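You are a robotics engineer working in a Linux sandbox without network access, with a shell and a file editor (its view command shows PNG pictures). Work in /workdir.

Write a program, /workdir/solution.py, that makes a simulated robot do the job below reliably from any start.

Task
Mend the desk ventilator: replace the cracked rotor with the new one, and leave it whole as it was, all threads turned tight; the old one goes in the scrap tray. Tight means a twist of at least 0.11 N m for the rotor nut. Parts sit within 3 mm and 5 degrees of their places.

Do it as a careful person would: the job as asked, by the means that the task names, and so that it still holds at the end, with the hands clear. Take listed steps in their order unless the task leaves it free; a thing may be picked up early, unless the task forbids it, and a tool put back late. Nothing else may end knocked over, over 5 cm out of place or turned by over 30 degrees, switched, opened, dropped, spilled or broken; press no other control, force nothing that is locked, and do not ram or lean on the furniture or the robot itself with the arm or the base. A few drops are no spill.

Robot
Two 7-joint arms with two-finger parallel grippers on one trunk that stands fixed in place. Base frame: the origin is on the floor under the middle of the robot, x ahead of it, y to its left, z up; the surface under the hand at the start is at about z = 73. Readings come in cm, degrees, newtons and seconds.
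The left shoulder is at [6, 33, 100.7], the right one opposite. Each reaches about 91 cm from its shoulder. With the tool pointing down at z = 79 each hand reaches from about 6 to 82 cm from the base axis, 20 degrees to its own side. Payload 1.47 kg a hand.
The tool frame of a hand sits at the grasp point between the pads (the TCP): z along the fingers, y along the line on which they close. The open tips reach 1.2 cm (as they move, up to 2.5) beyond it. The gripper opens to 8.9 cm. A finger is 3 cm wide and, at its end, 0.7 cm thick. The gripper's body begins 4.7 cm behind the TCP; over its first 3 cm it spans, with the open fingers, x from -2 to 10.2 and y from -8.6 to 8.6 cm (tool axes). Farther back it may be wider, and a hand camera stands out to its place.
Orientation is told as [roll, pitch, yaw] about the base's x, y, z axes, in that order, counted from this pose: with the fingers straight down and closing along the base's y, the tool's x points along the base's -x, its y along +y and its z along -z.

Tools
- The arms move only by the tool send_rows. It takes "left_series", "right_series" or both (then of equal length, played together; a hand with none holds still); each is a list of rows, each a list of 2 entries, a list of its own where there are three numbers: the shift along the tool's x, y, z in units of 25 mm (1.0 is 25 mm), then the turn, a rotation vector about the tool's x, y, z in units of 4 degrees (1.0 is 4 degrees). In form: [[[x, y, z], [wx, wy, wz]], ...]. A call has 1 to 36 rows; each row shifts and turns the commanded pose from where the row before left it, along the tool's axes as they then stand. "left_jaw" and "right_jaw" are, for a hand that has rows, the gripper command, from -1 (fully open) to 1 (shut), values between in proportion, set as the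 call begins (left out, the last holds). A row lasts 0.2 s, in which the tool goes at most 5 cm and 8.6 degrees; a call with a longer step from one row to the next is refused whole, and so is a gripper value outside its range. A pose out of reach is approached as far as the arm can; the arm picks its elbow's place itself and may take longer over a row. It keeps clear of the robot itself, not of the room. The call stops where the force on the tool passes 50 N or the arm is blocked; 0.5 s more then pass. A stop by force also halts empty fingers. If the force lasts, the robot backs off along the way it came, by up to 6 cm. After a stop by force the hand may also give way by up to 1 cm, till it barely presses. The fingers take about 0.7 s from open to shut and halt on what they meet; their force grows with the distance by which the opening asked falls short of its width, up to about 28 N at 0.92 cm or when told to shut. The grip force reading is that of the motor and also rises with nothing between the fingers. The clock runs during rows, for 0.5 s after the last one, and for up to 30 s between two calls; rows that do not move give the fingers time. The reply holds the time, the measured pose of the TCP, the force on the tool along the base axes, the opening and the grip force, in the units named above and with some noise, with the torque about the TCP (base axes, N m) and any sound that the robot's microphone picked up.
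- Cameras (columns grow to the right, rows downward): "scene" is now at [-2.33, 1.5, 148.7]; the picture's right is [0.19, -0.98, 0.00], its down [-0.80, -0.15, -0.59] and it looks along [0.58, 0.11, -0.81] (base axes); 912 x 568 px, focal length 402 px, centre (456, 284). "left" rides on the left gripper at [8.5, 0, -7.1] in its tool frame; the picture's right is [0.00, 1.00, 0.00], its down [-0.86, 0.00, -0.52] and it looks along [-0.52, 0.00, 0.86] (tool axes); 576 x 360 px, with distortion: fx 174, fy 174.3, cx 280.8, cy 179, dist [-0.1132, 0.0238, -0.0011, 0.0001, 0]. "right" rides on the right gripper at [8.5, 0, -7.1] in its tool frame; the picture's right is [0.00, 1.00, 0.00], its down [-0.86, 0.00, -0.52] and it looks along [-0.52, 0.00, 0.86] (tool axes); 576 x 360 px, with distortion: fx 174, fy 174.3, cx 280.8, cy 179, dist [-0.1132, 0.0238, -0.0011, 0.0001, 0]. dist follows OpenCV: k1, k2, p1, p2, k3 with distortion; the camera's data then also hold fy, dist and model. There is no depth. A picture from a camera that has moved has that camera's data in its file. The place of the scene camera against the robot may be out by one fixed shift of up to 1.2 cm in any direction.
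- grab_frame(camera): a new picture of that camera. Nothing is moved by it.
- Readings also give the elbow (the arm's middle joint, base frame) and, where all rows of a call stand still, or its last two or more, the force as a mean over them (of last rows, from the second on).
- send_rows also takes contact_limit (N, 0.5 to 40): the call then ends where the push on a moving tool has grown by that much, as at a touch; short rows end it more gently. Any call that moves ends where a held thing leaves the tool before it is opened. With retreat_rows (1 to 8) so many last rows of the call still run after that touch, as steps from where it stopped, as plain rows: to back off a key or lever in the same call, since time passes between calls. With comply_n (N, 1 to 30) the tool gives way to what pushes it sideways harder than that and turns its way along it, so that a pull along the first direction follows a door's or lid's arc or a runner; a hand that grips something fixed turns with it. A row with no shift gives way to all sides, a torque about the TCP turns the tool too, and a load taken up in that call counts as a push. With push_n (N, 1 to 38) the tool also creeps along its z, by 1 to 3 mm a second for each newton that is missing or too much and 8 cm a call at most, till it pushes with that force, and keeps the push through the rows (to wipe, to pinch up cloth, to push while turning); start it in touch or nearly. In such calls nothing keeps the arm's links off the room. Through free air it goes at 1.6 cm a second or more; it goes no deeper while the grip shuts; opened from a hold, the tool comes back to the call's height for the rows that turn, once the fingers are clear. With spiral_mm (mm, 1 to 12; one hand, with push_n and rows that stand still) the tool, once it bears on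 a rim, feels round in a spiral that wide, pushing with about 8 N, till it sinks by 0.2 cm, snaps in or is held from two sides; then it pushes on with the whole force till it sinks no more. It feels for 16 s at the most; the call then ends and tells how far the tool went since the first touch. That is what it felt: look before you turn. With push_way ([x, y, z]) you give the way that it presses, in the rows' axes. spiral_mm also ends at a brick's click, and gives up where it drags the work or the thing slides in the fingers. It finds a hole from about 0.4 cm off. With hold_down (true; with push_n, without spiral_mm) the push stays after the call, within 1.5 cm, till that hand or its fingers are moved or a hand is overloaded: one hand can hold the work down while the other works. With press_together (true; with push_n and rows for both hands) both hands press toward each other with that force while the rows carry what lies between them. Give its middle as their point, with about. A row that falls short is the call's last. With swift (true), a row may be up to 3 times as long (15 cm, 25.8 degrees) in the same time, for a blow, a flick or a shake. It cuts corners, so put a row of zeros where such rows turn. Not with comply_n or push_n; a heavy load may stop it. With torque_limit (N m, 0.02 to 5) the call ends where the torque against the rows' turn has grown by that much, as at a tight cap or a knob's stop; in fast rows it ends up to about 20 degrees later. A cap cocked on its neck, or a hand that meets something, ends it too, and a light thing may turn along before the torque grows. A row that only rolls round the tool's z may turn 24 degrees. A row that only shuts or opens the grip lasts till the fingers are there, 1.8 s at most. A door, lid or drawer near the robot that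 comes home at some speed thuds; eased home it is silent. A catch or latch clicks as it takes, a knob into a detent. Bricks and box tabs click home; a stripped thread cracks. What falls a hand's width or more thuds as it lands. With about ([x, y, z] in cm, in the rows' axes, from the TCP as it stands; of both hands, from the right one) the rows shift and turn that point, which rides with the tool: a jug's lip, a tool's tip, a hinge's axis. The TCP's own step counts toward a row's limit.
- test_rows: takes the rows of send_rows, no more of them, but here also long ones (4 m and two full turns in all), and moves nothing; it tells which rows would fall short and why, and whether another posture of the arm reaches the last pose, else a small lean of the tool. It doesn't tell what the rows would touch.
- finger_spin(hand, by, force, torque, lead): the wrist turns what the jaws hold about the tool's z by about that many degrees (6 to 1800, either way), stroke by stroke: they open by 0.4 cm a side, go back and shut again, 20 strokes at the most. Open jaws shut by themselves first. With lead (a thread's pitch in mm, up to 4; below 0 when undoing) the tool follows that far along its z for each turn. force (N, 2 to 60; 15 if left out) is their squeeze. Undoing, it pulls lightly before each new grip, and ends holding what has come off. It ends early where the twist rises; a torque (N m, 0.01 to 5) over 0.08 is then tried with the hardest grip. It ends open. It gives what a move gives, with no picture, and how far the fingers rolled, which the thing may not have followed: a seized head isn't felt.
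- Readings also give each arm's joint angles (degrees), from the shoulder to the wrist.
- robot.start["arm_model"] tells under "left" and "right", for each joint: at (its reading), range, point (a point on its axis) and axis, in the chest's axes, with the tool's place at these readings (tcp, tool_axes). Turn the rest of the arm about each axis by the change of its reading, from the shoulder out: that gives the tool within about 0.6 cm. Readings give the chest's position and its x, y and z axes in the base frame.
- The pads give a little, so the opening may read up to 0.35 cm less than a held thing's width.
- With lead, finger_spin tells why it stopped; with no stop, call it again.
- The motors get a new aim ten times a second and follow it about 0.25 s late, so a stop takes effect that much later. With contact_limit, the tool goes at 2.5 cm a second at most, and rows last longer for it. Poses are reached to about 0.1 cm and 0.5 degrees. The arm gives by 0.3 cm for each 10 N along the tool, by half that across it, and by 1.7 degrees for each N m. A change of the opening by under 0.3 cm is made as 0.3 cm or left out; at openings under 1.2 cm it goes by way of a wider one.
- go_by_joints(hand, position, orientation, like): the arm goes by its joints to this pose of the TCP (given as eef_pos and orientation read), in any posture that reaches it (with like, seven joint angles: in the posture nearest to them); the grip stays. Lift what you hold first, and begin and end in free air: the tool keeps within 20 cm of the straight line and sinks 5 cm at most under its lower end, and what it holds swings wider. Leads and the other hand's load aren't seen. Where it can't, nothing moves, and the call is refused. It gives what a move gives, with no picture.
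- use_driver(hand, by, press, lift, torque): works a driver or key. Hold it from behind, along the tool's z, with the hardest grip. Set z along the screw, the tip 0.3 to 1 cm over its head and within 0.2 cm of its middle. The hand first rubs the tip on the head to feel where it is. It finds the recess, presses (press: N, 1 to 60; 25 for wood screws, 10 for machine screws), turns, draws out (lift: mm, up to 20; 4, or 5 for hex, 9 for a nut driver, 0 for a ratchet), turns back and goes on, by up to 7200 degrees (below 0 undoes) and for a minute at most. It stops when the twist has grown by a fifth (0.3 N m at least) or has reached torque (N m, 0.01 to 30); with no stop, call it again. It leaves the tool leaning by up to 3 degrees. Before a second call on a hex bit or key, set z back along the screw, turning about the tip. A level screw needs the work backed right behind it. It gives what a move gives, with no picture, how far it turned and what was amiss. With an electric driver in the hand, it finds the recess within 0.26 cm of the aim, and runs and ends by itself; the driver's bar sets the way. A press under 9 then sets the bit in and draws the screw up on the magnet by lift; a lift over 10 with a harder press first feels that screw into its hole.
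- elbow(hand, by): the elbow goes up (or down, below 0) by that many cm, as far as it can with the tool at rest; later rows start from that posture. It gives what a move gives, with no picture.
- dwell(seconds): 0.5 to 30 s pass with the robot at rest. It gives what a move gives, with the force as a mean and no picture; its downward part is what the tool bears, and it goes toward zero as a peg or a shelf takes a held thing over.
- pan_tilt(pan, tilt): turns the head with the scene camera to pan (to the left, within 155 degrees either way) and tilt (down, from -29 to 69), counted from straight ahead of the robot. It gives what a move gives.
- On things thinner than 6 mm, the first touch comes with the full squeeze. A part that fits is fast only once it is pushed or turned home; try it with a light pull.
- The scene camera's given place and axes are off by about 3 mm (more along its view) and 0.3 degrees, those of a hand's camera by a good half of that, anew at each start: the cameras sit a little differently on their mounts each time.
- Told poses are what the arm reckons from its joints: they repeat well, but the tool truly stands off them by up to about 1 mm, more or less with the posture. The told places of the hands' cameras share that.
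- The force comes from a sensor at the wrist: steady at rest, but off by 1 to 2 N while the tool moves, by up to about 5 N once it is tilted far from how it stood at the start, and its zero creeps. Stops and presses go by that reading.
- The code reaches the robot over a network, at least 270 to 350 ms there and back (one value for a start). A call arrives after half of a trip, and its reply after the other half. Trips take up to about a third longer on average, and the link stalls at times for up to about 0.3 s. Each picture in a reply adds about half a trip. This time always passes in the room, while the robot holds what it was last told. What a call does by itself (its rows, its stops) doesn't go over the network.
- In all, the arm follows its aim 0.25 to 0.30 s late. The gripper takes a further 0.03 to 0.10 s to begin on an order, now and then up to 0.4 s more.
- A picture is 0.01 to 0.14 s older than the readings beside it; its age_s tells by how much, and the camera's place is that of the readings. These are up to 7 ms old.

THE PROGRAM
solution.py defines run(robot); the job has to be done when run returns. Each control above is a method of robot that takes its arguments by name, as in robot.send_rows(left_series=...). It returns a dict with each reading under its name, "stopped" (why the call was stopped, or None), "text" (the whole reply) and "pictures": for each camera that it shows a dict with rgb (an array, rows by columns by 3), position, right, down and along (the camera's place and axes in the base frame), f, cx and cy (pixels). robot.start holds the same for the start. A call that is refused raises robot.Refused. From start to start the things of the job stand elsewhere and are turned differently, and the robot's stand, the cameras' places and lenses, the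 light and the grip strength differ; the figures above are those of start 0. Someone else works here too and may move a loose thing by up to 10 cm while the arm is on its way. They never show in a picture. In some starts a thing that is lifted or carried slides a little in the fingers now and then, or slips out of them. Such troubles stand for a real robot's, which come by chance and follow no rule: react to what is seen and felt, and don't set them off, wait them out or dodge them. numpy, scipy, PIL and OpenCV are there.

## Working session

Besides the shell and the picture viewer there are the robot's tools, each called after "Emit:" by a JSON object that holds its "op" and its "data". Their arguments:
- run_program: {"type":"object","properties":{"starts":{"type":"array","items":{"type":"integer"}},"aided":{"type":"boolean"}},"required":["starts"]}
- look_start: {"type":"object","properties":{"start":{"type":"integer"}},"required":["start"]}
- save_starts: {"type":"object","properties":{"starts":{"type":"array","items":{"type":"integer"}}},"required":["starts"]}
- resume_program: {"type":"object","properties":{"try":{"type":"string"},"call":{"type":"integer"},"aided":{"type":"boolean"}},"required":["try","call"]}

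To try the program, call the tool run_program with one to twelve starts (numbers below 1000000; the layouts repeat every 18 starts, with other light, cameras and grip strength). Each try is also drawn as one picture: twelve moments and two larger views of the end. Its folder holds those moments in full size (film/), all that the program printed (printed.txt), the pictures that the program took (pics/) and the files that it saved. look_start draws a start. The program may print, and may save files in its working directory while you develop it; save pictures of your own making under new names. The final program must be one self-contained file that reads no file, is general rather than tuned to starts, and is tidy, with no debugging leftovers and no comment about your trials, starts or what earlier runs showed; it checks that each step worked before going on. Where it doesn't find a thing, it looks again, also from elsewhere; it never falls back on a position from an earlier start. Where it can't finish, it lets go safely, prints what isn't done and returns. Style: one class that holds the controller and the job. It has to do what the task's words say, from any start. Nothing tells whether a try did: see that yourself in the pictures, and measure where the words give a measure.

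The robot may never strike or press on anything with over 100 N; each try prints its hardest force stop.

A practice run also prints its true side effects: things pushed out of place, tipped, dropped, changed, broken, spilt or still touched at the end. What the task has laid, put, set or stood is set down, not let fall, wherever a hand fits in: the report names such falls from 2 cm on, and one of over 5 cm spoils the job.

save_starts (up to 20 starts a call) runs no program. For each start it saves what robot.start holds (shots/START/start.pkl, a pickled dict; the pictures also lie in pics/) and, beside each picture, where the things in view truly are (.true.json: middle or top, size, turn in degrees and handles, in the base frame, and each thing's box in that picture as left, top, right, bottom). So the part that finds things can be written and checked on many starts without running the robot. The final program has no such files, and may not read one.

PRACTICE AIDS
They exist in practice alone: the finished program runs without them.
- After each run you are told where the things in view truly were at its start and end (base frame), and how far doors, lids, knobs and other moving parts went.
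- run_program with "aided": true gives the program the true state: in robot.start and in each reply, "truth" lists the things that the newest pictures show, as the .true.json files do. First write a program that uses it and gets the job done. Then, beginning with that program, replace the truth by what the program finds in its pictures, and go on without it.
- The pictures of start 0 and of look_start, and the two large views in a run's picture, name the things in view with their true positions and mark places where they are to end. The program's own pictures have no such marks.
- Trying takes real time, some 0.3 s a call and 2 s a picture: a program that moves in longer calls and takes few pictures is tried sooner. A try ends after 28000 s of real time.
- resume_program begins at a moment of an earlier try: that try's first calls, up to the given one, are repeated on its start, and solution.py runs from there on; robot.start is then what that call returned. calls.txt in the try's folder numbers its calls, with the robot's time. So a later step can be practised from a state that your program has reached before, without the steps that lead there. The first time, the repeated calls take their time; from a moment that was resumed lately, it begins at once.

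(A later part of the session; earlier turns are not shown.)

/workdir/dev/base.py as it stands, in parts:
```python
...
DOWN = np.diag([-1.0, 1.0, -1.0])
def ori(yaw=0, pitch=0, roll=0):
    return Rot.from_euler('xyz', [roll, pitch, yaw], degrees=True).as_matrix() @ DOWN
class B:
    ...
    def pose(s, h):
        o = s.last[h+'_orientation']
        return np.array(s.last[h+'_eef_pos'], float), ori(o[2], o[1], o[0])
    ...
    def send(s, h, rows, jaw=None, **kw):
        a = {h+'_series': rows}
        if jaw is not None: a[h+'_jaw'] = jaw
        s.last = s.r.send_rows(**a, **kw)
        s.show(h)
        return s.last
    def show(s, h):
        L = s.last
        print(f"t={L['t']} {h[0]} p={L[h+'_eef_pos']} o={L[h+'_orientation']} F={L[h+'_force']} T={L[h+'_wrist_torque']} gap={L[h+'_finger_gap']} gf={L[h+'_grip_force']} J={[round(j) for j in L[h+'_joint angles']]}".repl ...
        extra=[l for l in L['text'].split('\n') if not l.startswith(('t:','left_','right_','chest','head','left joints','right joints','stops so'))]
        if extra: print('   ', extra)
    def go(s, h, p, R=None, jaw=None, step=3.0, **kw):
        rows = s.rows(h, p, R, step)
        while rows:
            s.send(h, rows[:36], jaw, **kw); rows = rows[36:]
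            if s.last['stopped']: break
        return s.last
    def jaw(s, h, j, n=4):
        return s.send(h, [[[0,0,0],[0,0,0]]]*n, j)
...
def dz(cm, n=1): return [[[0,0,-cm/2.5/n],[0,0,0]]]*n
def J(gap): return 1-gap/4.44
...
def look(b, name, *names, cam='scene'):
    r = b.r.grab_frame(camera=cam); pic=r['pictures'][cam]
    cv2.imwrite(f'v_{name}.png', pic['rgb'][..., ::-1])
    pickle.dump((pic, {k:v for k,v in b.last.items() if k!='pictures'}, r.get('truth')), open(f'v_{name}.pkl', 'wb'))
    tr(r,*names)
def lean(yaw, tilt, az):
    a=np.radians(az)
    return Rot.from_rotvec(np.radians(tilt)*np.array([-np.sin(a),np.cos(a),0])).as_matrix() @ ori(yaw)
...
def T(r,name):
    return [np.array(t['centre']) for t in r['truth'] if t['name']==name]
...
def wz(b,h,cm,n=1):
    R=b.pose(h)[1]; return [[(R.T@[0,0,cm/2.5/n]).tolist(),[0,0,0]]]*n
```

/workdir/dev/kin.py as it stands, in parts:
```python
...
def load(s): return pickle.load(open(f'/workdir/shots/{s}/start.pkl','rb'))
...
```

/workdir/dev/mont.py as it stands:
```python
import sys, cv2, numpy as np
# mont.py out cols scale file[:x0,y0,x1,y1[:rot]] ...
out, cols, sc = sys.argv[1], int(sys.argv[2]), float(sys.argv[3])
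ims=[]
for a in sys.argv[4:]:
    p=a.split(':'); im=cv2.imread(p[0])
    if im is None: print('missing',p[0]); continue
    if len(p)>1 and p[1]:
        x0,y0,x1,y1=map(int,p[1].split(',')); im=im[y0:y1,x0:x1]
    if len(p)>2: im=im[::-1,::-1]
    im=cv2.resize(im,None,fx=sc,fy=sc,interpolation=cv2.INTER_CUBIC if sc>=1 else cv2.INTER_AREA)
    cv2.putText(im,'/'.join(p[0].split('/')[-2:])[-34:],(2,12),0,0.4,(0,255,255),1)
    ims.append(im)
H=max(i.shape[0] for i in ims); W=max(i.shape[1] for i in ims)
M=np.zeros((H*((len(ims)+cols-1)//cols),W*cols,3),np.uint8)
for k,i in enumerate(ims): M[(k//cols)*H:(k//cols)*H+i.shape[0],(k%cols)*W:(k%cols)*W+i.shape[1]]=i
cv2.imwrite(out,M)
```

```bash
cd /workdir; cat >> dev/base.py <<'EOF'
from scipy.optimize import least_squares
def fk(m,q):
    R=np.eye(3); t=np.array([0,0,100.7]); pts=[]
    for a,p,d in zip(m['axis'],m['point'],np.radians(np.array(q)-m['at'])):
        a=np.array(a); p=np.array(p)
        pts.append(R@p+t)
        Q=Rot.from_rotvec(a*d).as_matrix()
        t=t+R@(p-Q@p); R=R@Q
    return np.array(pts), R@m['tcp']+t, R@np.array(m['tool_axes']).T
def ik(m,h,p,R):
    s=1 if h=='left' else -1
    az=-s*np.degrees(np.arctan2(p[1]-33*s,p[0]-6))
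    yaw=np.degrees(np.arctan2(-R[1,0],-R[0,0]))
    j7=(az+s*yaw)%360-180
    lo,hi=np.array(m['range']).T; lo=lo+3; hi=hi-3; lo[3]=30
    def f(q):
        _,t,Q=fk(m,q)
        return np.r_[t-p,20*Rot.from_matrix(Q@R.T).as_rotvec(),0.01*q[2]]
    r=least_squares(f,np.clip([az,15,0,95,0,65,j7],lo+1,hi-1),bounds=(lo,hi))
    return r.x, np.linalg.norm(r.fun[:6])
def jgo(b,h,p,R):
    q,e=ik(b.r.start['arm_model'][h],h,np.array(p,float),R)
    o=Rot.from_matrix(R@DOWN).as_euler('xyz',degrees=True)
    b.last=b.r.go_by_joints(hand=h,position=[float(v) for v in p],orientation=o.tolist(),like=q.tolist())
    print('   want',np.round(q),round(e,2)); b.show(h)
def setdown(b,h,p,R,gap=4.5):
    b.go(h,[p[0],p[1],p[2]+1],R)
    b.go(h,[p[0],p[1],p[2]-0.6],R,contact_limit=3,step=0.2)
    b.jaw(h,J(gap),2)
EOF
python3 - <<'EOF'
import sys; sys.path.insert(0,'dev')
from base import *
m=pickle.load(open('shots/0/start.pkl','rb'))['arm_model']
np.set_printoptions(precision=1,suppress=True)
for h,p,R in [('left',[64,-2,z],ori(225)) for z in (88,92,95,98,101)]+[('right',[64,-2.8,z],ori(90)) for z in (89,96,100)]+[('left',[x,21,78],ori(225)) for x in (72,75,78)]+[('left',[88.3,21,z],lean(180,t,172)) for t in (20,25,30,35) for z in (77,82)]+[('left',[83,22,z],lean(180,t,172)) for t in (10,15,20) for z in (77,82)]:
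    q,e=ik(m[h],h,np.array(p),R); print(h,p,np.round(np.degrees(np.arccos(-R[2,2]))),q,round(e,2))
EOF
cat > dev/e7.py <<'EOF'
def run(robot):
    b = B(robot)
    c = T(robot.start,'front guard')[0]
    jgo(b,'left', [46,16,103], ori(250)); b.jaw('left',J(4.5),1)
    jgo(b,'right', [46,-20,103], ori(-250)); b.jaw('right',J(4.5),1)
    for h,o,s in (('left','right',1),('right','left',-1)):
        R=lean(-s*225,25,-s*125)
        p=np.array([c[0],c[1],90.4])-R[:,2]*2.5
        b.go(o,p+[0,0,6],R,jaw=1)
        b.go(o,p+[0,0,1.0],R)
        b.go(o,p+[0,0,-0.6],R,contact_limit=3,step=0.2)
        b.send(o,[Z]*15,push_n=30,push_way=(R.T@[0,0,-1]).tolist(),hold_down=True,comply_n=1)
        b.go(h, [c[0],c[1]+s*10.8,96], ori(270*s),jaw=J(4.5))
        b.go(h, [c[0],c[1]+s*10.8,89.3], ori(270*s))
        b.jaw(h, 1, 2)
        b.send(h, dz(2.5,12)); print('       holderF', b.last[o+'_force'], b.last[o+'_eef_pos'])
        b.send(h, dz(6,3))
        look(b,'b'+h,'clip','vent')
        b.send(o,wz(b,o,8,4))
        b.go(o,[48,-20*s,100],ori(-250*s))
        spot=[30,22] if h=='left' else [36,-28]
        b.go(h,spot+[92],ori(270*s))
        setdown(b,h,spot+[76.2],ori(270*s))
        b.go(h,spot+[90],ori(270*s))
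        b.go(h,[48,20*s,100],ori(250*s))
    R=ori(225)
    b.go('left',[c[0],c[1],98],R,jaw=J(6))
    b.go('left',[c[0],c[1],91.6],R,contact_limit=5)
    b.jaw('left',1,2)
    look(b,'c','guard','vent',cam='left')
    b.send('left',dz(1,5)+[Z]*2)
    b.send('left',dz(4,5)+[Z]*2)
    look(b,'d','guard','vent',cam='left')
    b.go('left',[36,-10,97],R)
    setdown(b,'left',[36,-10,91.6-12.5],R,gap=6)
    look(b,'e','guard','vent',cam='left')
    b.send('left',wz(b,'left',18,8))
    b.go('left',[c[0],c[1],96],R,jaw=J(6))
    look(b,'f','nut','crack',cam='left')
    b.go('left',[c[0],c[1],90],R)
    look(b,'g','nut','crack',cam='left')
EOF
cat dev/base.py dev/e7.py > solution.py
cat > dev/last.sh <<'EOF'
#!/bin/bash
R=$(ls -d /workdir/runs/* | tail -1); echo $R; tail -1 $R/calls.txt
sed 's/.."stopped in row.*asked.*/TOUCH/' $R/printed.txt | cut -c1-${1:-200}
EOF
chmod +x dev/last.sh
```

```text
left [64, -2, 88] 0.0 [31.1 47.8 -0.  61.2  0.  71.  76.1] 0.0
left [64, -2, 92] 0.0 [31.1 47.  -0.  56.   0.  77.  76.1] 0.0
left [64, -2, 95] 0.0 [31.1 47.5 -0.  50.3  0.  82.2 76.1] 0.0
left [64, -2, 98] 0.0 [31.1 49.6 -0.  41.7  0.  88.7 76.1] 0.0
left [64, -2, 101] 0.0 [31.1 53.4 -0.  30.   0.  96.1 76.1] 0.22
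right [64, -2.8, 89] 0.0 [ 27.5  40.9   0.   71.2   0.   67.9 117.5] 0.0
right [64, -2.8, 96] 0.0 [ 27.5  39.5  -0.   62.1   0.   78.4 117.5] 0.0
right [64, -2.8, 100] 0.0 [ 27.5  40.6  -0.   53.7   0.   85.7 117.5] 0.0
left [72, 21, 78] 0.0 [10.3 52.3  0.  70.1  0.  57.6 55.3] 0.0
left [75, 21, 78] 0.0 [ 9.9 60.9 -0.  54.5  0.  64.6 54.9] 0.0
left [78, 21, 78] 0.0 [ 9.5 74.4 -0.  30.   0.  74.7 54.4] 0.41
left [88.3, 21, 77] 20.0 [ 8.3 79.7 -0.1 30.   0.  46.3  8.3] 2.09
left [88.3, 21, 82] 20.0 [ 8.3 75.4 -0.1 30.   0.  50.6  8.3] 2.0
left [88.3, 21, 77] 25.0 [ 8.4 80.5 -0.1 30.  -0.  42.8  8.4] 0.93
left [88.3, 21, 82] 25.0 [ 8.3 76.  -0.1 30.  -0.  47.4  8.4] 0.79
left [88.3, 21, 77] 30.0 [ 8.3 78.8 -0.  34.8 -0.3 36.3  8.5] 0.0
left [88.3, 21, 82] 30.0 [ 8.3 72.2 -0.  39.  -0.2 38.9  8.5] 0.0
left [88.3, 21, 77] 35.0 [ 8.3 73.1 -0.  48.6 -0.4 23.4  8.6] 0.0
left [88.3, 21, 82] 35.0 [ 8.3 66.8 -0.  51.8 -0.4 26.4  8.6] 0.0
left [83, 22, 77] 10.0 [ 8.1 77.  -0.  30.   0.  61.3  8.1] 0.83
left [83, 22, 82] 10.0 [ 8.1 72.6 -0.  30.   0.  65.4  8.1] 0.9
left [83, 22, 77] 15.0 [ 8.1 71.6 -0.  41.1 -0.  52.3  8.1] 0.0
left [83, 22, 82] 15.0 [ 8.1 67.5 -0.  40.5 -0.  57.   8.1] 0.0
left [83, 22, 77] 20.0 [ 8.1 65.  -0.  55.6 -0.1 39.4  8.2] 0.0
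left [83, 22, 82] 20.0 [ 8.1 60.2 -0.  56.  -0.1 43.9  8.2] 0.0
```

Emit:
{"op": "run_program", "data": {"starts": [0], "aided": true}}

```text
start 0: the program ran to its end; ended at 128 s after 57 calls; force stops 0; side effects: none; picture: runs/009_start0/film.png
truly, at the start (base frame, cm): new rotor middle [38.2, 9.9, 74.4], turned 17.0 degrees; front guard middle [59.0, -2.0, 87.9], turned -90.0 degrees; rotor nut middle [59.0, -2.0, 86.0], turned -90.0 degrees; guard clip middle [59.0, 8.8, 87.2], turned -90.0 degrees; guard clip middle [59.0, -12.8, 87.2], turned -90.0 degrees; cracked rotor middle [59.0, -2.6, 83.6], turned -90.0 degrees; scrap top [71.0, 25.2, 73.4], turned -70.0 degrees; herring can middle [53.7, -26.3, 77.8], turned -56.0 degrees; desk ventilator middle [59.0, -2.0, 80.1], turned -90.0 degrees
truly, at the end (base frame, cm): new rotor middle [38.2, 9.9, 74.4], turned 17.0 degrees; front guard middle [35.9, -10.1, 75.4], turned -90.0 degrees; rotor nut middle [58.9, -2.0, 86.0], turned -90.0 degrees; guard clip middle [29.9, 22.0, 74.0], turned -90.0 degrees; guard clip middle [36.1, -27.9, 74.0], turned -90.0 degrees; cracked rotor middle [58.9, -2.6, 83.6], turned -90.0 degrees; scrap top [71.0, 25.2, 73.4], turned -70.0 degrees; desk ventilator middle [58.9, -2.0, 80.1], turned -90.0 degrees; herring can middle [53.7, -26.3, 77.8], turned -56.0 degrees; tomato paste can middle [62.0, -26.3, 77.8], turned -100.0 degrees; tomato paste can middle [53.7, -34.6, 77.8], turned -73.0 degrees; herring can middle [70.3, -26.3, 77.8], turned -140.0 degrees; tomato paste can middle [62.0, -34.6, 77.8], turned -88.0 degrees; leaflet middle [86.3, -16.3, 86.3], turned -92.0 degrees; card tray middle [62.0, -30.5, 74.7], turned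 -90.0 degrees; scrap tray middle [71.0, 25.2, 74.4], turned -70.0 degrees
-0.2,-0.2,0.0] T=[0.03,-0.02,0.01] gap=6.0 gf=0.0 J=[27,36,9,76,-6,69,82]
t=104.5 l p=[59.06,-1.96,91.67] o=[0.1,0.2,-135.3] F=[-0.2,-0.1,0.1] T=[0.03,-0.04,0.02] gap=4.07 gf=27.9 J=[27,36,9,76,-6,69,82]
     * front guard [59.0, -2.0, 88.0] -90.0 0 [85.5, 90.4]
     * guard clip [29.9, 22.0, 74.0] -90.0 0 [73.0, 75.1]
     * guard clip [36.1, -27.9, 74.0] -90.0 0 [73.0, 75.1]
     * desk ventilator [58.9, -2.0, 80.1] -90.0 0 [73.0, 87.3]
t=107.4 l p=[59.06,-1.92,92.62] o=[0.1,0.2,-135.3] F=[0.0,-0.2,-0.6] T=[0.02,0.0,0.0] gap=4.07 gf=27.7 J=[27,35,9,75,-6,70,81]
t=109.7 l p=[59.04,-1.93,96.66] o=[0.1,0.2,-135.3] F=[0.0,-0.1,-0.6] T=[0.01,-0.01,0.0] gap=4.07 gf=28.0 J=[27,34,9,70,-6,76,81]
     * front guard [58.9, -2.0, 92.9] -90.0 0 [90.5, 95.4]
     * guard clip [29.9, 22.0, 74.0] -90.0 0 [73.0, 75.1]
     * guard clip [36.1, -27.9, 74.0] -90.0 0 [73.0, 75.1]
     * desk ventilator [58.9, -2.0, 80.1] -90.0 0 [73.0, 87.3]
t=113.2 l p=[36.01,-9.97,96.93] o=[0.1,0.2,-135.2] F=[0.5,0.0,-0.8] T=[-0.01,0.07,0.0] gap=4.07 gf=27.7 J=[40,11,17,104,-4,66,102]
t=115.3 l p=[35.97,-10.15,80.17] o=[0.2,-0.1,-134.8] F=[0.0,0.0,-0.5] T=[0.0,0.0,0.01] gap=4.07 gf=27.9 J=[42,24,14,115,-9,41,107]
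t=117.7 l p=[35.98,-10.01,79.16] o=[0.1,0.0,-134.7] F=[0.0,0.1,0.7] T=[-0.05,0.06,0.03] gap=4.07 gf=27.6 J=[42,25,14,116,-9,40,107]
    ["stopped in row 8 (left hand): the force on the tool changed by as much as was asked; the commanded pose now lies on the row's line, as far along as the tool got"]
t=119.3 l p=[35.96,-10.02,79.16] o=[0.1,0.0,-134.8] F=[-0.1,-0.2,0.1] T=[0.02,-0.02,0.01] gap=5.96 gf=0.1 J=[42,25,14,116,-9,40,107]
     * front guard [35.9, -10.1, 75.4] -90.0 0 [73.0, 77.9]
     * guard clip [29.9, 22.0, 74.0] -90.0 0 [73.0, 75.1]
     * guard clip [36.1, -27.9, 74.0] -90.0 0 [73.0, 75.1]
     * desk ventilator [58.9, -2.0, 80.1] -90.0 0 [73.0, 87.3]
t=122.4 l p=[35.97,-9.99,97.15] o=[0.2,0.0,-134.8] F=[-0.1,-0.1,-0.4] T=[0.02,-0.01,0.01] gap=5.96 gf=0.1 J=[40,10,16,104,-3,66,103]
t=125.2 l p=[59.1,-2.02,95.96] o=[-0.2,-0.1,-135.2] F=[0.1,-0.2,0.2] T=[0.03,0.01,0.01] gap=6.0 gf=0.0 J=[28,35,8,70,-5,76,81]
     * rotor nut [58.9, -2.0, 86.0] -90.0 0 [85.0, 87.0]
     * cracked rotor [58.9, -2.6, 83.6] -90.0 0 [82.2, 85.0]
t=127.2 l p=[58.95,-2.08,89.92] o=[-0.2,-0.1,-135.2] F=[-0.1,-0.2,0.1] T=[0.02,-0.01,0.01] gap=6.0 gf=0.0 J=[28,36,8,77,-5,67,81]
     * rotor nut [58.9, -2.0, 86.0] -90.0 0 [85.0, 87.0]
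     * cracked rotor [58.9, -2.6, 83.6] -90.0 0 [82.2, 85.0]
```

```bash
cd /workdir; R=$(ls -d runs/* | tail -1); dev/last.sh | sed 's/ T=[^ ]*//; s/ gf=[^ ]*//' | head -62; python3 dev/mont.py /tmp/a.png 3 1.7 $R/v_bleft.png:340,60,700,320 $R/v_c.png:100,30,460,290 $R/v_d.png:100,30,460,290 $R/v_e.png:100,30,460,290 $R/v_f.png:100,30,460,290 $R/v_g.png:100,30,460,290
```

```text
/workdir/runs/009_start0
57 127.5 s grab_frame
   want [ 23.  -9.   0. 116.   0.  73.  93.] 0.0
t=5.8 l p=[45.95,16.03,102.99] o=[-0.1,0.1,-110.0] F=[0.0,0.0,-0.1] gap=8.88 J=[17,-8,6,116,1,73,92]
t=7.3 l p=[45.94,16.03,103.0] o=[-0.1,0.1,-110.1] F=[0.2,-0.1,0.0] gap=4.53 J=[17,-9,6,116,1,73,92]
   want [ 18. -11.   0. 118.   0.  73.  88.] 0.0
t=12.9 r p=[45.96,-20.01,103.0] o=[0.0,-0.1,109.9] F=[0.2,-0.5,-0.2] gap=8.88 J=[17,-11,1,119,0,73,88]
t=14.6 r p=[45.97,-20.01,103.02] o=[0.0,-0.1,110.0] F=[0.1,-0.5,-0.1] gap=4.53 J=[17,-11,1,119,0,73,88]
t=17.1 r p=[58.48,-2.87,98.62] o=[-24.6,-4.0,136.0] F=[0.0,-1.0,-1.8] gap=0.0 J=[21,11,6,109,16,40,62]
t=18.6 r p=[58.33,-2.86,93.7] o=[-24.6,-4.0,135.9] F=[0.2,-0.6,-1.3] gap=0.0 J=[21,14,7,113,18,32,59]
t=20.9 r p=[58.35,-2.89,92.8] o=[-24.9,-4.4,135.9] F=[0.2,-0.8,-0.8] gap=0.0 J=[21,15,7,114,19,31,58]
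   TOUCH
t=24.8 r p=[58.23,-2.87,92.65] o=[-28.7,-0.6,136.1] F=[-1.2,-1.0,28.9] gap=0.0 J=[22,13,8,118,19,22,57]
t=27.2 l p=[59.0,8.79,95.98] o=[-0.1,0.0,-89.8] F=[-0.2,0.1,-0.2] gap=4.53 J=[19,22,6,89,-3,69,116]
t=28.9 l p=[58.97,8.86,89.27] o=[0.0,0.0,-90.1] F=[-0.2,-0.1,0.2] gap=4.53 J=[20,26,6,96,-3,59,116]
t=30.7 l p=[59.04,8.82,89.27] o=[0.1,0.0,-90.4] F=[3.0,-0.8,0.0] gap=2.16 J=[20,26,6,95,-3,59,116]
t=34.0 l p=[59.02,8.86,91.86] o=[0.1,0.0,-90.4] F=[0.1,0.1,-0.3] gap=2.16 J=[20,24,6,93,-3,63,116]
    ['heard: pop']
       holderF [-1.9, -1.3, 29.2] [58.21, -2.86, 92.65]
t=36.4 l p=[59.01,8.85,97.74] o=[0.1,0.0,-90.4] F=[-0.3,-0.1,0.0] gap=2.16 J=[20,22,6,87,-2,71,116]
     * guard clip [59.0, 8.9, 95.7] -90.0 0 [94.6, 96.7]
     * guard clip [59.0, -12.8, 87.2] -90.0 0 [86.1, 88.2]
     * desk ventilator [59.0, -2.0, 80.1] -90.0 0 [73.0, 87.3]
t=38.7 r p=[57.88,-3.13,97.76] o=[-26.1,-1.9,136.0] F=[-0.2,-0.7,-1.9] gap=0.0 J=[22,9,6,113,15,34,61]
t=41.0 r p=[47.95,-20.04,100.11] o=[-0.2,0.0,109.7] F=[0.0,-0.7,0.2] gap=0.0 J=[17,-7,0,119,0,68,88]
t=44.9 l p=[29.98,21.81,92.09] o=[-0.2,-0.1,-89.9] F=[0.0,0.0,0.0] gap=2.16 J=[19,-40,5,159,4,62,111]
t=46.9 l p=[29.92,22.01,77.19] o=[0.2,0.3,-89.9] F=[-0.2,-0.2,-0.2] gap=2.16 J=[17,-14,9,171,5,23,112]
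t=49.2 l p=[30.01,21.99,76.13] o=[0.3,-0.2,-90.0] F=[-0.1,0.1,0.1] gap=2.16 J=[17,-10,9,171,5,19,111]
   TOUCH
t=50.8 l p=[29.99,22.01,76.13] o=[0.3,-0.2,-89.9] F=[-0.1,-0.1,0.2] gap=4.53 J=[17,-10,9,171,5,19,111]
t=52.6 l p=[30.07,22.01,89.96] o=[0.0,0.1,-89.9] F=[-0.3,0.0,0.0] gap=4.53 J=[17,-38,8,162,6,57,110]
t=54.9 l p=[48.13,20.01,99.86] o=[-0.7,-0.1,-110.0] F=[-0.4,0.0,0.0] gap=4.53 J=[14,-6,2,118,0,68,87]
t=57.5 l p=[58.31,-1.23,98.79] o=[24.9,-4.0,-135.9] F=[-0.1,0.2,0.2] gap=0.0 J=[21,14,11,105,12,39,68]
t=59.0 l p=[58.4,-1.11,93.7] o=[24.9,-4.0,-135.9] F=[-0.3,0.0,0.3] gap=0.0 J=[21,17,11,109,13,31,66]
t=61.2 l p=[58.47,-1.11,92.9] o=[24.8,-4.2,-136.1] F=[-0.2,-0.1,0.9] gap=0.0 J=[21,18,11,109,13,31,66]
   TOUCH
t=65.2 l p=[58.3,-1.14,92.77] o=[28.0,-0.6,-136.0] F=[-1.7,-1.1,28.7] gap=0.0 J=[22,17,10,113,11,24,67]
t=67.2 r p=[59.02,-12.79,96.01] o=[0.3,0.2,90.1] F=[0.2,-0.8,0.1] gap=4.55 J=[20,20,2,93,-1,68,111]
t=68.7 r p=[58.98,-12.77,89.32] o=[-0.4,0.0,90.2] F=[0.0,-1.0,0.0] gap=4.55 J=[20,22,1,100,-1,57,111]
t=70.2 r p=[59.04,-12.84,89.34] o=[-0.5,-0.3,89.8] F=[-1.3,-0.5,2.1] gap=2.16 J=[20,22,1,100,0,57,111]
t=73.5 r p=[59.02,-12.8,91.83] o=[-0.5,-0.2,89.7] F=[-0.5,-0.7,0.3] gap=2.21 J=[20,21,1,98,0,60,111]
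    ['heard: pop']
       holderF [-2.9, 0.5, 29.6] [58.23, -1.15, 92.78]
t=75.9 r p=[59.02,-12.86,97.76] o=[-0.4,-0.2,89.7] F=[-0.1,-0.6,-0.2] gap=2.21 J=[20,18,1,92,0,69,111]
     * guard clip [29.9, 22.0, 74.0] -90.0 0 [73.0, 75.1]
     * guard clip [59.1, -12.8, 95.6] -90.0 1 [94.5, 96.7]
     * desk ventilator [58.9, -2.0, 80.1] -90.0 0 [73.0, 87.3]
t=78.1 l p=[58.13,-0.78,97.87] o=[25.4,-1.7,-135.9] F=[-0.4,0.4,-0.1] gap=0.0 J=[22,13,9,108,10,36,69]
t=80.9 l p=[47.96,20.01,100.05] o=[0.0,-0.2,-109.9] F=[0.0,0.0,0.3] gap=0.0 J=[15,-7,2,119,0,68,87]
t=84.7 r p=[35.92,-28.07,92.09] o=[0.3,-0.1,90.1] F=[-0.3,-0.4,-0.3] gap=2.21 J=[13,-30,-4,153,-2,58,101]
t=87.6 r p=[36.21,-28.0,77.25] o=[-0.4,0.2,90.2] F=[-0.3,-0.4,-0.1] gap=2.21 J=[12,-6,-3,163,-2,23,100]
t=89.9 r p=[36.01,-28.03,76.27] o=[0.1,-0.2,90.2] F=[-0.1,-0.5,0.3] gap=2.21 J=[13,-3,-4,163,0,21,99]
   TOUCH
t=92.3 r p=[36.04,-28.04,76.15] o=[0.2,-0.2,90.2] F=[0.0,-0.6,0.0] gap=4.53 J=[13,-3,-4,163,0,21,99]
t=94.2 r p=[35.91,-27.95,90.1] o=[-0.4,0.2,89.6] F=[0.2,-0.2,0.2] gap=4.53 J=[11,-29,-1,155,-1,53,101]
t=96.5 r p=[48.06,-19.9,99.94] o=[0.3,0.0,110.1] F=[-0.1,-0.7,-0.2] gap=4.53 J=[16,-6,1,119,0,68,87]
t=99.4 l p=[58.92,-2.1,97.96] o=[-0.2,-0.2,-134.8] F=[-0.1,0.0,-0.1] gap=6.0 J=[27,35,10,67,-6,79,82]
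t=102.8 l p=[59.07,-1.95,91.64] o=[0.1,0.2,-135.3] F=[-0.2,-0.2,0.0] gap=6.0 J=[27,36,9,76,-6,69,82]
t=104.5 l p=[59.06,-1.96,91.67] o=[0.1,0.2,-135.3] F=[-0.2,-0.1,0.1] gap=4.07 J=[27,36,9,76,-6,69,82]
     * front guard [59.0, -2.0, 88.0] -90.0 0 [85.5, 90.4]
     * guard clip [29.9, 22.0, 74.0] -90.0 0 [73.0, 75.1]
     * guard clip [36.1, -27.9, 74.0] -90.0 0 [73.0, 75.1]
```

View /tmp/a.png

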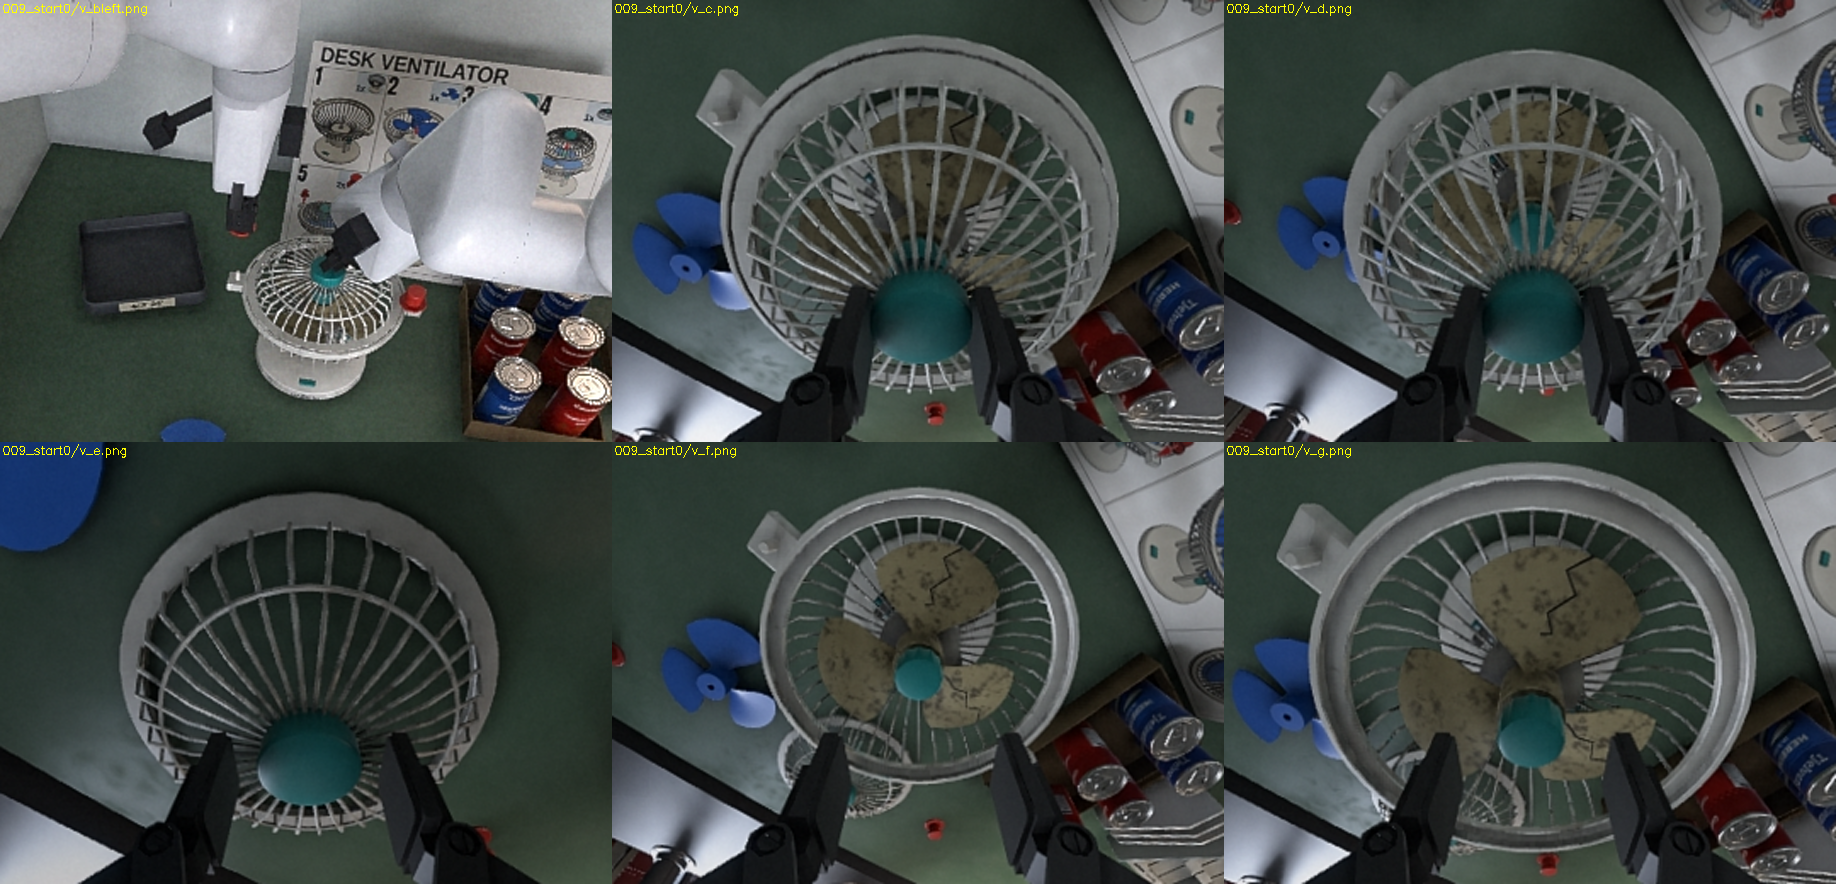

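```bash
cd /workdir; cat > dev/e8.py <<'EOF'
def spin(b,**k):
    b.last=b.r.finger_spin(hand='left',**k); print(k); b.show('left')
def run(robot):
    b = B(robot)
    c=[58.93,-2.0]; R=ori(225)
    b.go('left',c+[88.0],R,jaw=J(4.2))
    b.go('left',c+[87.95],R)
    b.jaw('left',1,1)
    look(b,'a','nut','crack','vent',cam='left')
    for i in range(4):
        spin(b,by=-180,lead=-1.5,force=25,torque=0.5)
        look(b,f'b{i}','nut','crack','vent',cam='left')
EOF
cat dev/base.py dev/e8.py > solution.py
```

```text
(no output)
```

Emit:
{"op": "resume_program", "data": {"try": "runs/009_start0", "call": 57, "aided": true}}

```text
start 0: the program ran to its end; ended at 212 s after 12 calls; force stops 0; side effects: none; picture: runs/010_start0/film.png
truly, at the start (base frame, cm): new rotor middle [38.2, 9.9, 74.4], turned 17.0 degrees; front guard middle [59.0, -2.0, 87.9], turned -90.0 degrees; rotor nut middle [59.0, -2.0, 86.0], turned -90.0 degrees; guard clip middle [59.0, 8.8, 87.2], turned -90.0 degrees; guard clip middle [59.0, -12.8, 87.2], turned -90.0 degrees; cracked rotor middle [59.0, -2.6, 83.6], turned -90.0 degrees; scrap top [71.0, 25.2, 73.4], turned -70.0 degrees; herring can middle [53.7, -26.3, 77.8], turned -56.0 degrees; desk ventilator middle [59.0, -2.0, 80.1], turned -90.0 degrees
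truly, at the end (base frame, cm): new rotor middle [38.2, 9.9, 74.4], turned 17.0 degrees; front guard middle [35.9, -10.1, 75.4], turned -90.0 degrees; rotor nut middle [58.8, -2.0, 86.2], turned -90.0 degrees; guard clip middle [29.9, 22.0, 74.0], turned -90.0 degrees; guard clip middle [36.1, -27.9, 74.0], turned -90.0 degrees; cracked rotor middle [58.8, -2.6, 83.6], turned -91.0 degrees; scrap top [71.0, 25.2, 73.4], turned -70.0 degrees; desk ventilator middle [58.8, -2.0, 80.1], turned -91.0 degrees; herring can middle [53.7, -26.3, 77.8], turned -56.0 degrees; tomato paste can middle [62.0, -26.3, 77.8], turned -100.0 degrees; tomato paste can middle [53.7, -34.6, 77.8], turned -73.0 degrees; herring can middle [70.3, -26.3, 77.8], turned -140.0 degrees; tomato paste can middle [62.0, -34.6, 77.8], turned -88.0 degrees; leaflet middle [86.3, -16.3, 86.3], turned -92.0 degrees; card tray middle [62.0, -30.5, 74.7], turned -90.0 degrees; scrap tray middle [71.0, 25.2, 74.4], turned -70.0 degrees
t=128.8 l p=[58.92,-1.98,88.16] o=[0.1,0.0,-134.7] F=[0.2,0.0,0.5] T=[0.0,0.03,0.01] gap=4.21 gf=0.1 J=[28,37,8,80,-5,64,82]
t=129.9 l p=[58.95,-2.01,87.78] o=[0.0,-0.1,-135.2] F=[0.1,-0.3,0.1] T=[0.03,0.01,0.01] gap=4.16 gf=0.1 J=[28,37,8,80,-5,63,81]
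t=131.3 l p=[58.93,-1.99,87.8] o=[0.0,-0.1,-135.2] F=[-0.9,0.4,0.2] T=[0.04,0.0,0.0] gap=2.88 gf=28.4 J=[28,37,8,80,-5,64,81]
     * rotor nut [58.9, -2.0, 86.0] -90.0 0 [85.0, 87.0]
     * cracked rotor [58.9, -2.6, 83.6] -90.0 0 [82.2, 85.0]
     * desk ventilator [58.9, -2.0, 80.1] -90.0 0 [73.0, 87.3]
{'by': -180, 'lead': -1.5, 'force': 25, 'torque': 0.5}
t=151.1 l p=[58.98,-1.97,87.86] o=[-0.2,0.0,-75.2] F=[-0.1,-0.3,-0.2] T=[0.03,-0.01,0.0] gap=4.44 gf=0.2 J=[37,37,-5,80,4,64,136]
    ['fingers rolled: -180.0', 'strokes: 2']
     * rotor nut [58.9, -2.0, 86.1] 90.0 0 [85.1, 87.1]
     * cracked rotor [58.9, -2.6, 83.6] -90.0 0 [82.2, 85.0]
     * desk ventilator [58.9, -2.0, 80.1] -90.0 0 [73.0, 87.3]
{'by': -180, 'lead': -1.5, 'force': 25, 'torque': 0.5}
t=170.9 l p=[58.93,-1.88,87.9] o=[0.2,-0.4,-75.2] F=[0.0,-0.2,0.0] T=[0.03,-0.01,0.01] gap=4.44 gf=0.0 J=[39,36,-7,81,5,63,135]
    ['fingers rolled: -180.0', 'strokes: 2']
     * rotor nut [58.9, -2.0, 86.1] -90.0 0 [85.1, 87.1]
     * cracked rotor [58.9, -2.6, 83.6] -91.0 0 [82.2, 85.0]
     * desk ventilator [58.9, -2.0, 80.1] -90.0 0 [73.0, 87.3]
{'by': -180, 'lead': -1.5, 'force': 25, 'torque': 0.5}
t=191.3 l p=[58.93,-2.03,87.99] o=[0.4,-0.3,-75.1] F=[0.0,0.0,-0.1] T=[0.0,0.01,0.0] gap=4.44 gf=0.1 J=[40,37,-9,80,6,63,135]
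    ['fingers rolled: -180.0', 'strokes: 2']
     * rotor nut [58.9, -2.0, 86.2] 90.0 0 [85.2, 87.2]
     * cracked rotor [58.9, -2.6, 83.6] -91.0 0 [82.2, 85.0]
     * desk ventilator [58.9, -2.0, 80.1] -90.0 0 [73.0, 87.3]
{'by': -180, 'lead': -1.5, 'force': 25, 'torque': 0.5}
t=211.6 l p=[58.87,-1.93,88.1] o=[0.1,0.0,-75.0] F=[0.0,-0.3,-0.2] T=[0.04,-0.01,0.01] gap=4.44 gf=0.1 J=[41,37,-10,80,7,64,135]
    ['fingers rolled: -180.0', 'strokes: 2']
     * rotor nut [58.8, -2.0, 86.2] -90.0 0 [85.2, 87.2]
     * cracked rotor [58.8, -2.6, 83.6] -91.0 0 [82.2, 85.0]
     * desk ventilator [58.8, -2.0, 80.1] -91.0 0 [73.0, 87.3]
```

```bash
cd /workdir; dev/last.sh 500 | head -14
```

```text
/workdir/runs/010_start0
69 212.1 s grab_frame
t=128.8 l p=[58.92,-1.98,88.16] o=[0.1,0.0,-134.7] F=[0.2,0.0,0.5] T=[0.0,0.03,0.01] gap=4.21 gf=0.1 J=[28,37,8,80,-5,64,82]
t=129.9 l p=[58.95,-2.01,87.78] o=[0.0,-0.1,-135.2] F=[0.1,-0.3,0.1] T=[0.03,0.01,0.01] gap=4.16 gf=0.1 J=[28,37,8,80,-5,63,81]
t=131.3 l p=[58.93,-1.99,87.8] o=[0.0,-0.1,-135.2] F=[-0.9,0.4,0.2] T=[0.04,0.0,0.0] gap=2.88 gf=28.4 J=[28,37,8,80,-5,64,81]
     * rotor nut [58.9, -2.0, 86.0] -90.0 0 [85.0, 87.0]
     * cracked rotor [58.9, -2.6, 83.6] -90.0 0 [82.2, 85.0]
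     * desk ventilator [58.9, -2.0, 80.1] -90.0 0 [73.0, 87.3]
{'by': -180, 'lead': -1.5, 'force': 25, 'torque': 0.5}
t=151.1 l p=[58.98,-1.97,87.86] o=[-0.2,0.0,-75.2] F=[-0.1,-0.3,-0.2] T=[0.03,-0.01,0.0] gap=4.44 gf=0.2 J=[37,37,-5,80,4,64,136]
    ['fingers rolled: -180.0', 'strokes: 2']
     * rotor nut [58.9, -2.0, 86.1] 90.0 0 [85.1, 87.1]
     * cracked rotor [58.9, -2.6, 83.6] -90.0 0 [82.2, 85.0]
     * desk ventilator [58.9, -2.0, 80.1] -90.0 0 [73.0, 87.3]
```

```bash
cd /workdir; cat >> dev/base.py <<'EOF'
def spin(b,**k):
    b.last=b.r.finger_spin(hand='left',**k); print(k); b.show('left')
EOF
cat > dev/e8.py <<'EOF'
def run(robot):
    b = B(robot)
    for i in range(3):
        spin(b,by=-1800,lead=-1.0,force=25)
        look(b,f'b{i}','nut','crack','vent',cam='left')
        if b.last['left_finger_gap']<3.2: break
    b.send('left',dz(3,10))
    look(b,'c','nut','crack','vent',cam='left')
EOF
cat dev/base.py dev/e8.py > solution.py
```

```text
(no output)
```

Emit:
{"op": "resume_program", "data": {"try": "runs/010_start0", "call": 69, "aided": true}}

```text
start 0: the program ran to its end; ended at 340 s after 6 calls; force stops 0; side effects: cf nut is still touched; picture: runs/011_start0/film.png
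truly, at the start (base frame, cm): new rotor middle [38.2, 9.9, 74.4], turned 17.0 degrees; front guard middle [59.0, -2.0, 87.9], turned -90.0 degrees; rotor nut middle [59.0, -2.0, 86.0], turned -90.0 degrees; guard clip middle [59.0, 8.8, 87.2], turned -90.0 degrees; guard clip middle [59.0, -12.8, 87.2], turned -90.0 degrees; cracked rotor middle [59.0, -2.6, 83.6], turned -90.0 degrees; scrap top [71.0, 25.2, 73.4], turned -70.0 degrees; herring can middle [53.7, -26.3, 77.8], turned -56.0 degrees; desk ventilator middle [59.0, -2.0, 80.1], turned -90.0 degrees
truly, at the end (base frame, cm): new rotor middle [38.2, 9.9, 74.4], turned 17.0 degrees; front guard middle [35.9, -10.1, 75.4], turned -90.0 degrees; rotor nut middle [58.8, -2.0, 90.2], turned -60.0 degrees; guard clip middle [29.9, 22.0, 74.0], turned -90.0 degrees; guard clip middle [36.1, -27.9, 74.0], turned -90.0 degrees; cracked rotor middle [58.8, -2.6, 83.6], turned -91.0 degrees; scrap top [71.0, 25.2, 73.4], turned -70.0 degrees; desk ventilator middle [58.8, -2.0, 80.1], turned -91.0 degrees; herring can middle [53.7, -26.3, 77.8], turned -56.0 degrees; tomato paste can middle [62.0, -26.3, 77.8], turned -100.0 degrees; tomato paste can middle [53.7, -34.6, 77.8], turned -73.0 degrees; tomato paste can middle [62.0, -34.6, 77.8], turned -88.0 degrees; herring can middle [70.3, -26.3, 77.8], turned -140.0 degrees; card tray middle [62.0, -30.5, 74.7], turned -90.0 degrees; leaflet middle [86.3, -16.3, 86.3], turned -92.0 degrees; herring can middle [70.3, -34.6, 77.8], turned -139.0 degrees
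{'by': -1800, 'lead': -1.0, 'force': 25}
t=288.1 l p=[58.86,-1.95,88.39] o=[-0.6,-0.4,-45.3] F=[0.1,-0.3,-0.1] T=[0.03,0.01,0.01] gap=4.44 gf=0.1 J=[46,37,-17,80,12,64,161]
    ['fingers rolled: -930.0', 'strokes: 6']
     * rotor nut [58.8, -2.0, 86.5] 119.0 0 [85.5, 87.5]
     * cracked rotor [58.8, -2.6, 83.6] -91.0 0 [82.2, 85.0]
     * desk ventilator [58.8, -2.0, 80.1] -91.0 0 [73.0, 87.3]
{'by': -1800, 'lead': -1.0, 'force': 25}
t=335.6 l p=[58.94,-2.01,89.19] o=[-0.4,-0.3,-44.8] F=[0.2,-0.3,-0.1] T=[0.03,0.03,0.0] gap=2.88 gf=28.3 J=[46,37,-18,79,12,66,162]
    ['fingers rolled: -540.0', 'strokes: 4', 'stopped: it has come off its thread and is still held']
     * rotor nut [58.9, -2.0, 87.2] -60.0 1 [86.1, 88.2]
     * cracked rotor [58.8, -2.6, 83.6] -91.0 0 [82.2, 85.0]
     * desk ventilator [58.8, -2.0, 80.1] -91.0 0 [73.0, 87.3]
t=339.1 l p=[58.93,-1.97,92.19] o=[-0.4,-0.3,-44.8] F=[0.1,-0.2,-0.1] T=[0.02,0.01,0.01] gap=2.88 gf=28.0 J=[46,36,-18,76,12,70,162]
     * rotor nut [58.8, -2.0, 90.2] -60.0 1 [89.2, 91.2]
     * cracked rotor [58.8, -2.6, 83.6] -91.0 0 [82.2, 85.0]
     * desk ventilator [58.8, -2.0, 80.1] -91.0 0 [73.0, 87.3]
```

```bash
cd /workdir; cat > dev/e9.py <<'EOF'
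def run(robot):
    b = B(robot); R=ori(225); c=[58.83,-2.0]
    b.go('left',c+[95],R)
    look(b,'a0','nut',cam='left')
    b.go('left',[49,-1,95],R)
    b.go('left',[26,2,95],R)
    setdown(b,'left',[26,2,75.9],R)
    b.go('left',[26,2,80],R)
    look(b,'a','nut',cam='left')
    b.go('left',[26,2,95],R)
    b.go('left',c+[95],R)
    b.go('left',c+[90.5],R)
    look(b,'b','nut','crack',cam='left')
    b.go('left',c+[85],R,contact_limit=3,step=0.2)
    p=b.pose('left')[0]
    b.go('left',c+[p[2]+0.35],R)
    b.jaw('left',1,1)
    look(b,'c','nut','crack',cam='left')
    b.send('left',dz(0.5,5)+[Z]*2)
    b.send('left',dz(1,5)+[Z]*2)
    b.send('left',dz(5.5,11)+[Z]*2)
    look(b,'d','crack','vent',cam='left')
    b.go('left',[71,25.2,94],R)
    setdown(b,'left',[71,25.2,p[2]+0.35-8.8],R)
    look(b,'e','crack','vent',cam='left')
    b.go('left',[71,25.2,94],R)
    b.go('left',c+[94],R)
    b.go('left',c+[90],R)
    look(b,'f','crack','vent',cam='left')
EOF
cat dev/base.py dev/e9.py > solution.py
```

```text
(no output)
```

Emit:
{"op": "resume_program", "data": {"try": "runs/011_start0", "call": 75, "aided": true}}

```text
start 0: the program ran to its end; ended at 398 s after 30 calls; force stops 0; side effects: none; picture: runs/012_start0/film.png
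truly, at the start (base frame, cm): new rotor middle [38.2, 9.9, 74.4], turned 17.0 degrees; front guard middle [59.0, -2.0, 87.9], turned -90.0 degrees; rotor nut middle [59.0, -2.0, 86.0], turned -90.0 degrees; guard clip middle [59.0, 8.8, 87.2], turned -90.0 degrees; guard clip middle [59.0, -12.8, 87.2], turned -90.0 degrees; cracked rotor middle [59.0, -2.6, 83.6], turned -90.0 degrees; scrap top [71.0, 25.2, 73.4], turned -70.0 degrees; herring can middle [53.7, -26.3, 77.8], turned -56.0 degrees; desk ventilator middle [59.0, -2.0, 80.1], turned -90.0 degrees
truly, at the end (base frame, cm): new rotor middle [38.2, 9.9, 74.4], turned 17.0 degrees; front guard middle [35.9, -10.1, 75.4], turned -90.0 degrees; rotor nut middle [26.0, 2.1, 74.0], turned -150.0 degrees; guard clip middle [29.9, 22.0, 74.0], turned -90.0 degrees; guard clip middle [36.1, -27.9, 74.0], turned -90.0 degrees; cracked rotor middle [71.0, 24.6, 74.8], turned -90.0 degrees; scrap top [71.0, 25.2, 73.4], turned -70.0 degrees; desk ventilator middle [58.8, -2.0, 80.1], turned -91.0 degrees; herring can middle [53.7, -26.3, 77.8], turned -56.0 degrees; tomato paste can middle [62.0, -26.3, 77.8], turned -100.0 degrees; tomato paste can middle [53.7, -34.6, 77.8], turned -73.0 degrees; herring can middle [70.3, -26.3, 77.8], turned -140.0 degrees; tomato paste can middle [62.0, -34.6, 77.8], turned -88.0 degrees; card tray middle [62.0, -30.5, 74.7], turned -90.0 degrees; leaflet middle [86.3, -16.3, 86.3], turned -92.0 degrees; scrap tray middle [71.0, 25.2, 74.4], turned -70.0 degrees
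0 0 [82.2, 85.0]
t=369.2 l p=[58.83,-2.04,86.07] o=[0.4,0.0,-135.0] F=[0.0,0.1,0.9] T=[0.02,0.04,0.0] gap=4.53 gf=0.2 J=[34,38,0,82,0,60,78]
    ["stopped in row 25 (left hand): the force on the tool changed by as much as was asked; the commanded pose now lies on the row's line, as far along as the tool got"]
t=370.3 l p=[58.82,-1.95,86.41] o=[-0.3,-0.1,-135.0] F=[0.0,-0.2,0.1] T=[0.04,-0.01,0.0] gap=4.53 gf=0.0 J=[34,38,0,81,0,62,78]
t=371.7 l p=[58.84,-1.99,86.46] o=[-0.4,-0.1,-135.0] F=[-0.2,0.2,1.1] T=[0.01,0.02,0.0] gap=3.29 gf=27.7 J=[34,38,0,80,0,62,78]
     * rotor nut [26.0, 2.1, 74.0] -150.0 0 [73.0, 75.0]
     * cracked rotor [58.8, -2.6, 83.6] -90.0 0 [82.2, 85.0]
t=374.5 l p=[58.87,-1.97,86.95] o=[-0.4,-0.1,-135.0] F=[0.1,-0.2,-0.2] T=[0.03,0.02,0.0] gap=3.29 gf=27.9 J=[34,38,0,80,0,63,78]
t=376.9 l p=[58.86,-2.0,87.97] o=[-0.4,-0.1,-135.0] F=[0.0,-0.2,-0.4] T=[0.02,0.0,0.0] gap=3.29 gf=28.0 J=[34,37,0,79,0,64,78]
t=380.4 l p=[58.88,-2.05,93.4] o=[-0.4,-0.1,-135.0] F=[-0.1,-0.3,-0.2] T=[0.04,-0.02,0.0] gap=3.29 gf=27.9 J=[34,35,0,74,0,72,78]
     * cracked rotor [58.8, -2.6, 90.6] -90.0 0 [89.1, 92.0]
     * desk ventilator [58.8, -2.0, 80.1] -91.0 0 [73.0, 87.3]
t=384.0 l p=[71.0,25.21,94.07] o=[0.3,0.1,-135.0] F=[0.2,-0.5,-0.3] T=[0.07,0.02,0.0] gap=3.29 gf=28.1 J=[10,40,-5,65,4,75,50]
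t=386.3 l p=[71.01,25.21,78.66] o=[0.1,-0.1,-135.0] F=[0.1,0.0,-0.1] T=[0.0,0.0,0.0] gap=3.29 gf=27.4 J=[10,48,-5,77,4,56,49]
t=388.9 l p=[71.03,25.19,77.64] o=[-0.4,0.1,-135.0] F=[0.1,-0.2,0.8] T=[0.02,0.0,0.0] gap=3.29 gf=28.4 J=[10,49,-5,76,4,55,50]
    ["stopped in row 8 (left hand): the force on the tool changed by as much as was asked; the commanded pose now lies on the row's line, as far along as the tool got"]
t=390.5 l p=[71.03,25.19,77.64] o=[-0.4,0.1,-135.0] F=[0.0,-0.3,0.5] T=[0.04,-0.01,0.0] gap=4.53 gf=0.0 J=[10,49,-5,76,4,55,50]
     * cracked rotor [71.0, 24.6, 74.8] -90.0 0 [73.4, 76.2]
     * desk ventilator [58.8, -2.0, 80.1] -91.0 0 [73.0, 87.3]
t=393.2 l p=[70.94,25.31,93.94] o=[0.0,-0.1,-135.0] F=[0.1,-0.3,-0.1] T=[0.05,0.01,0.0] gap=4.53 gf=0.0 J=[10,40,-5,65,4,75,50]
t=396.3 l p=[58.81,-1.94,94.06] o=[0.0,-0.1,-134.9] F=[0.5,-0.1,-0.2] T=[0.04,0.06,0.0] gap=4.53 gf=0.0 J=[34,34,0,74,0,72,78]
t=397.6 l p=[58.76,-2.09,90.1] o=[0.1,-0.2,-135.0] F=[0.0,-0.2,0.2] T=[0.04,0.0,0.01] gap=4.53 gf=0.0 J=[34,36,0,78,0,66,78]
     * cracked rotor [71.0, 24.6, 74.8] -90.0 0 [73.4, 76.2]
     * desk ventilator [58.8, -2.0, 80.1] -91.0 0 [73.0, 87.3]
```

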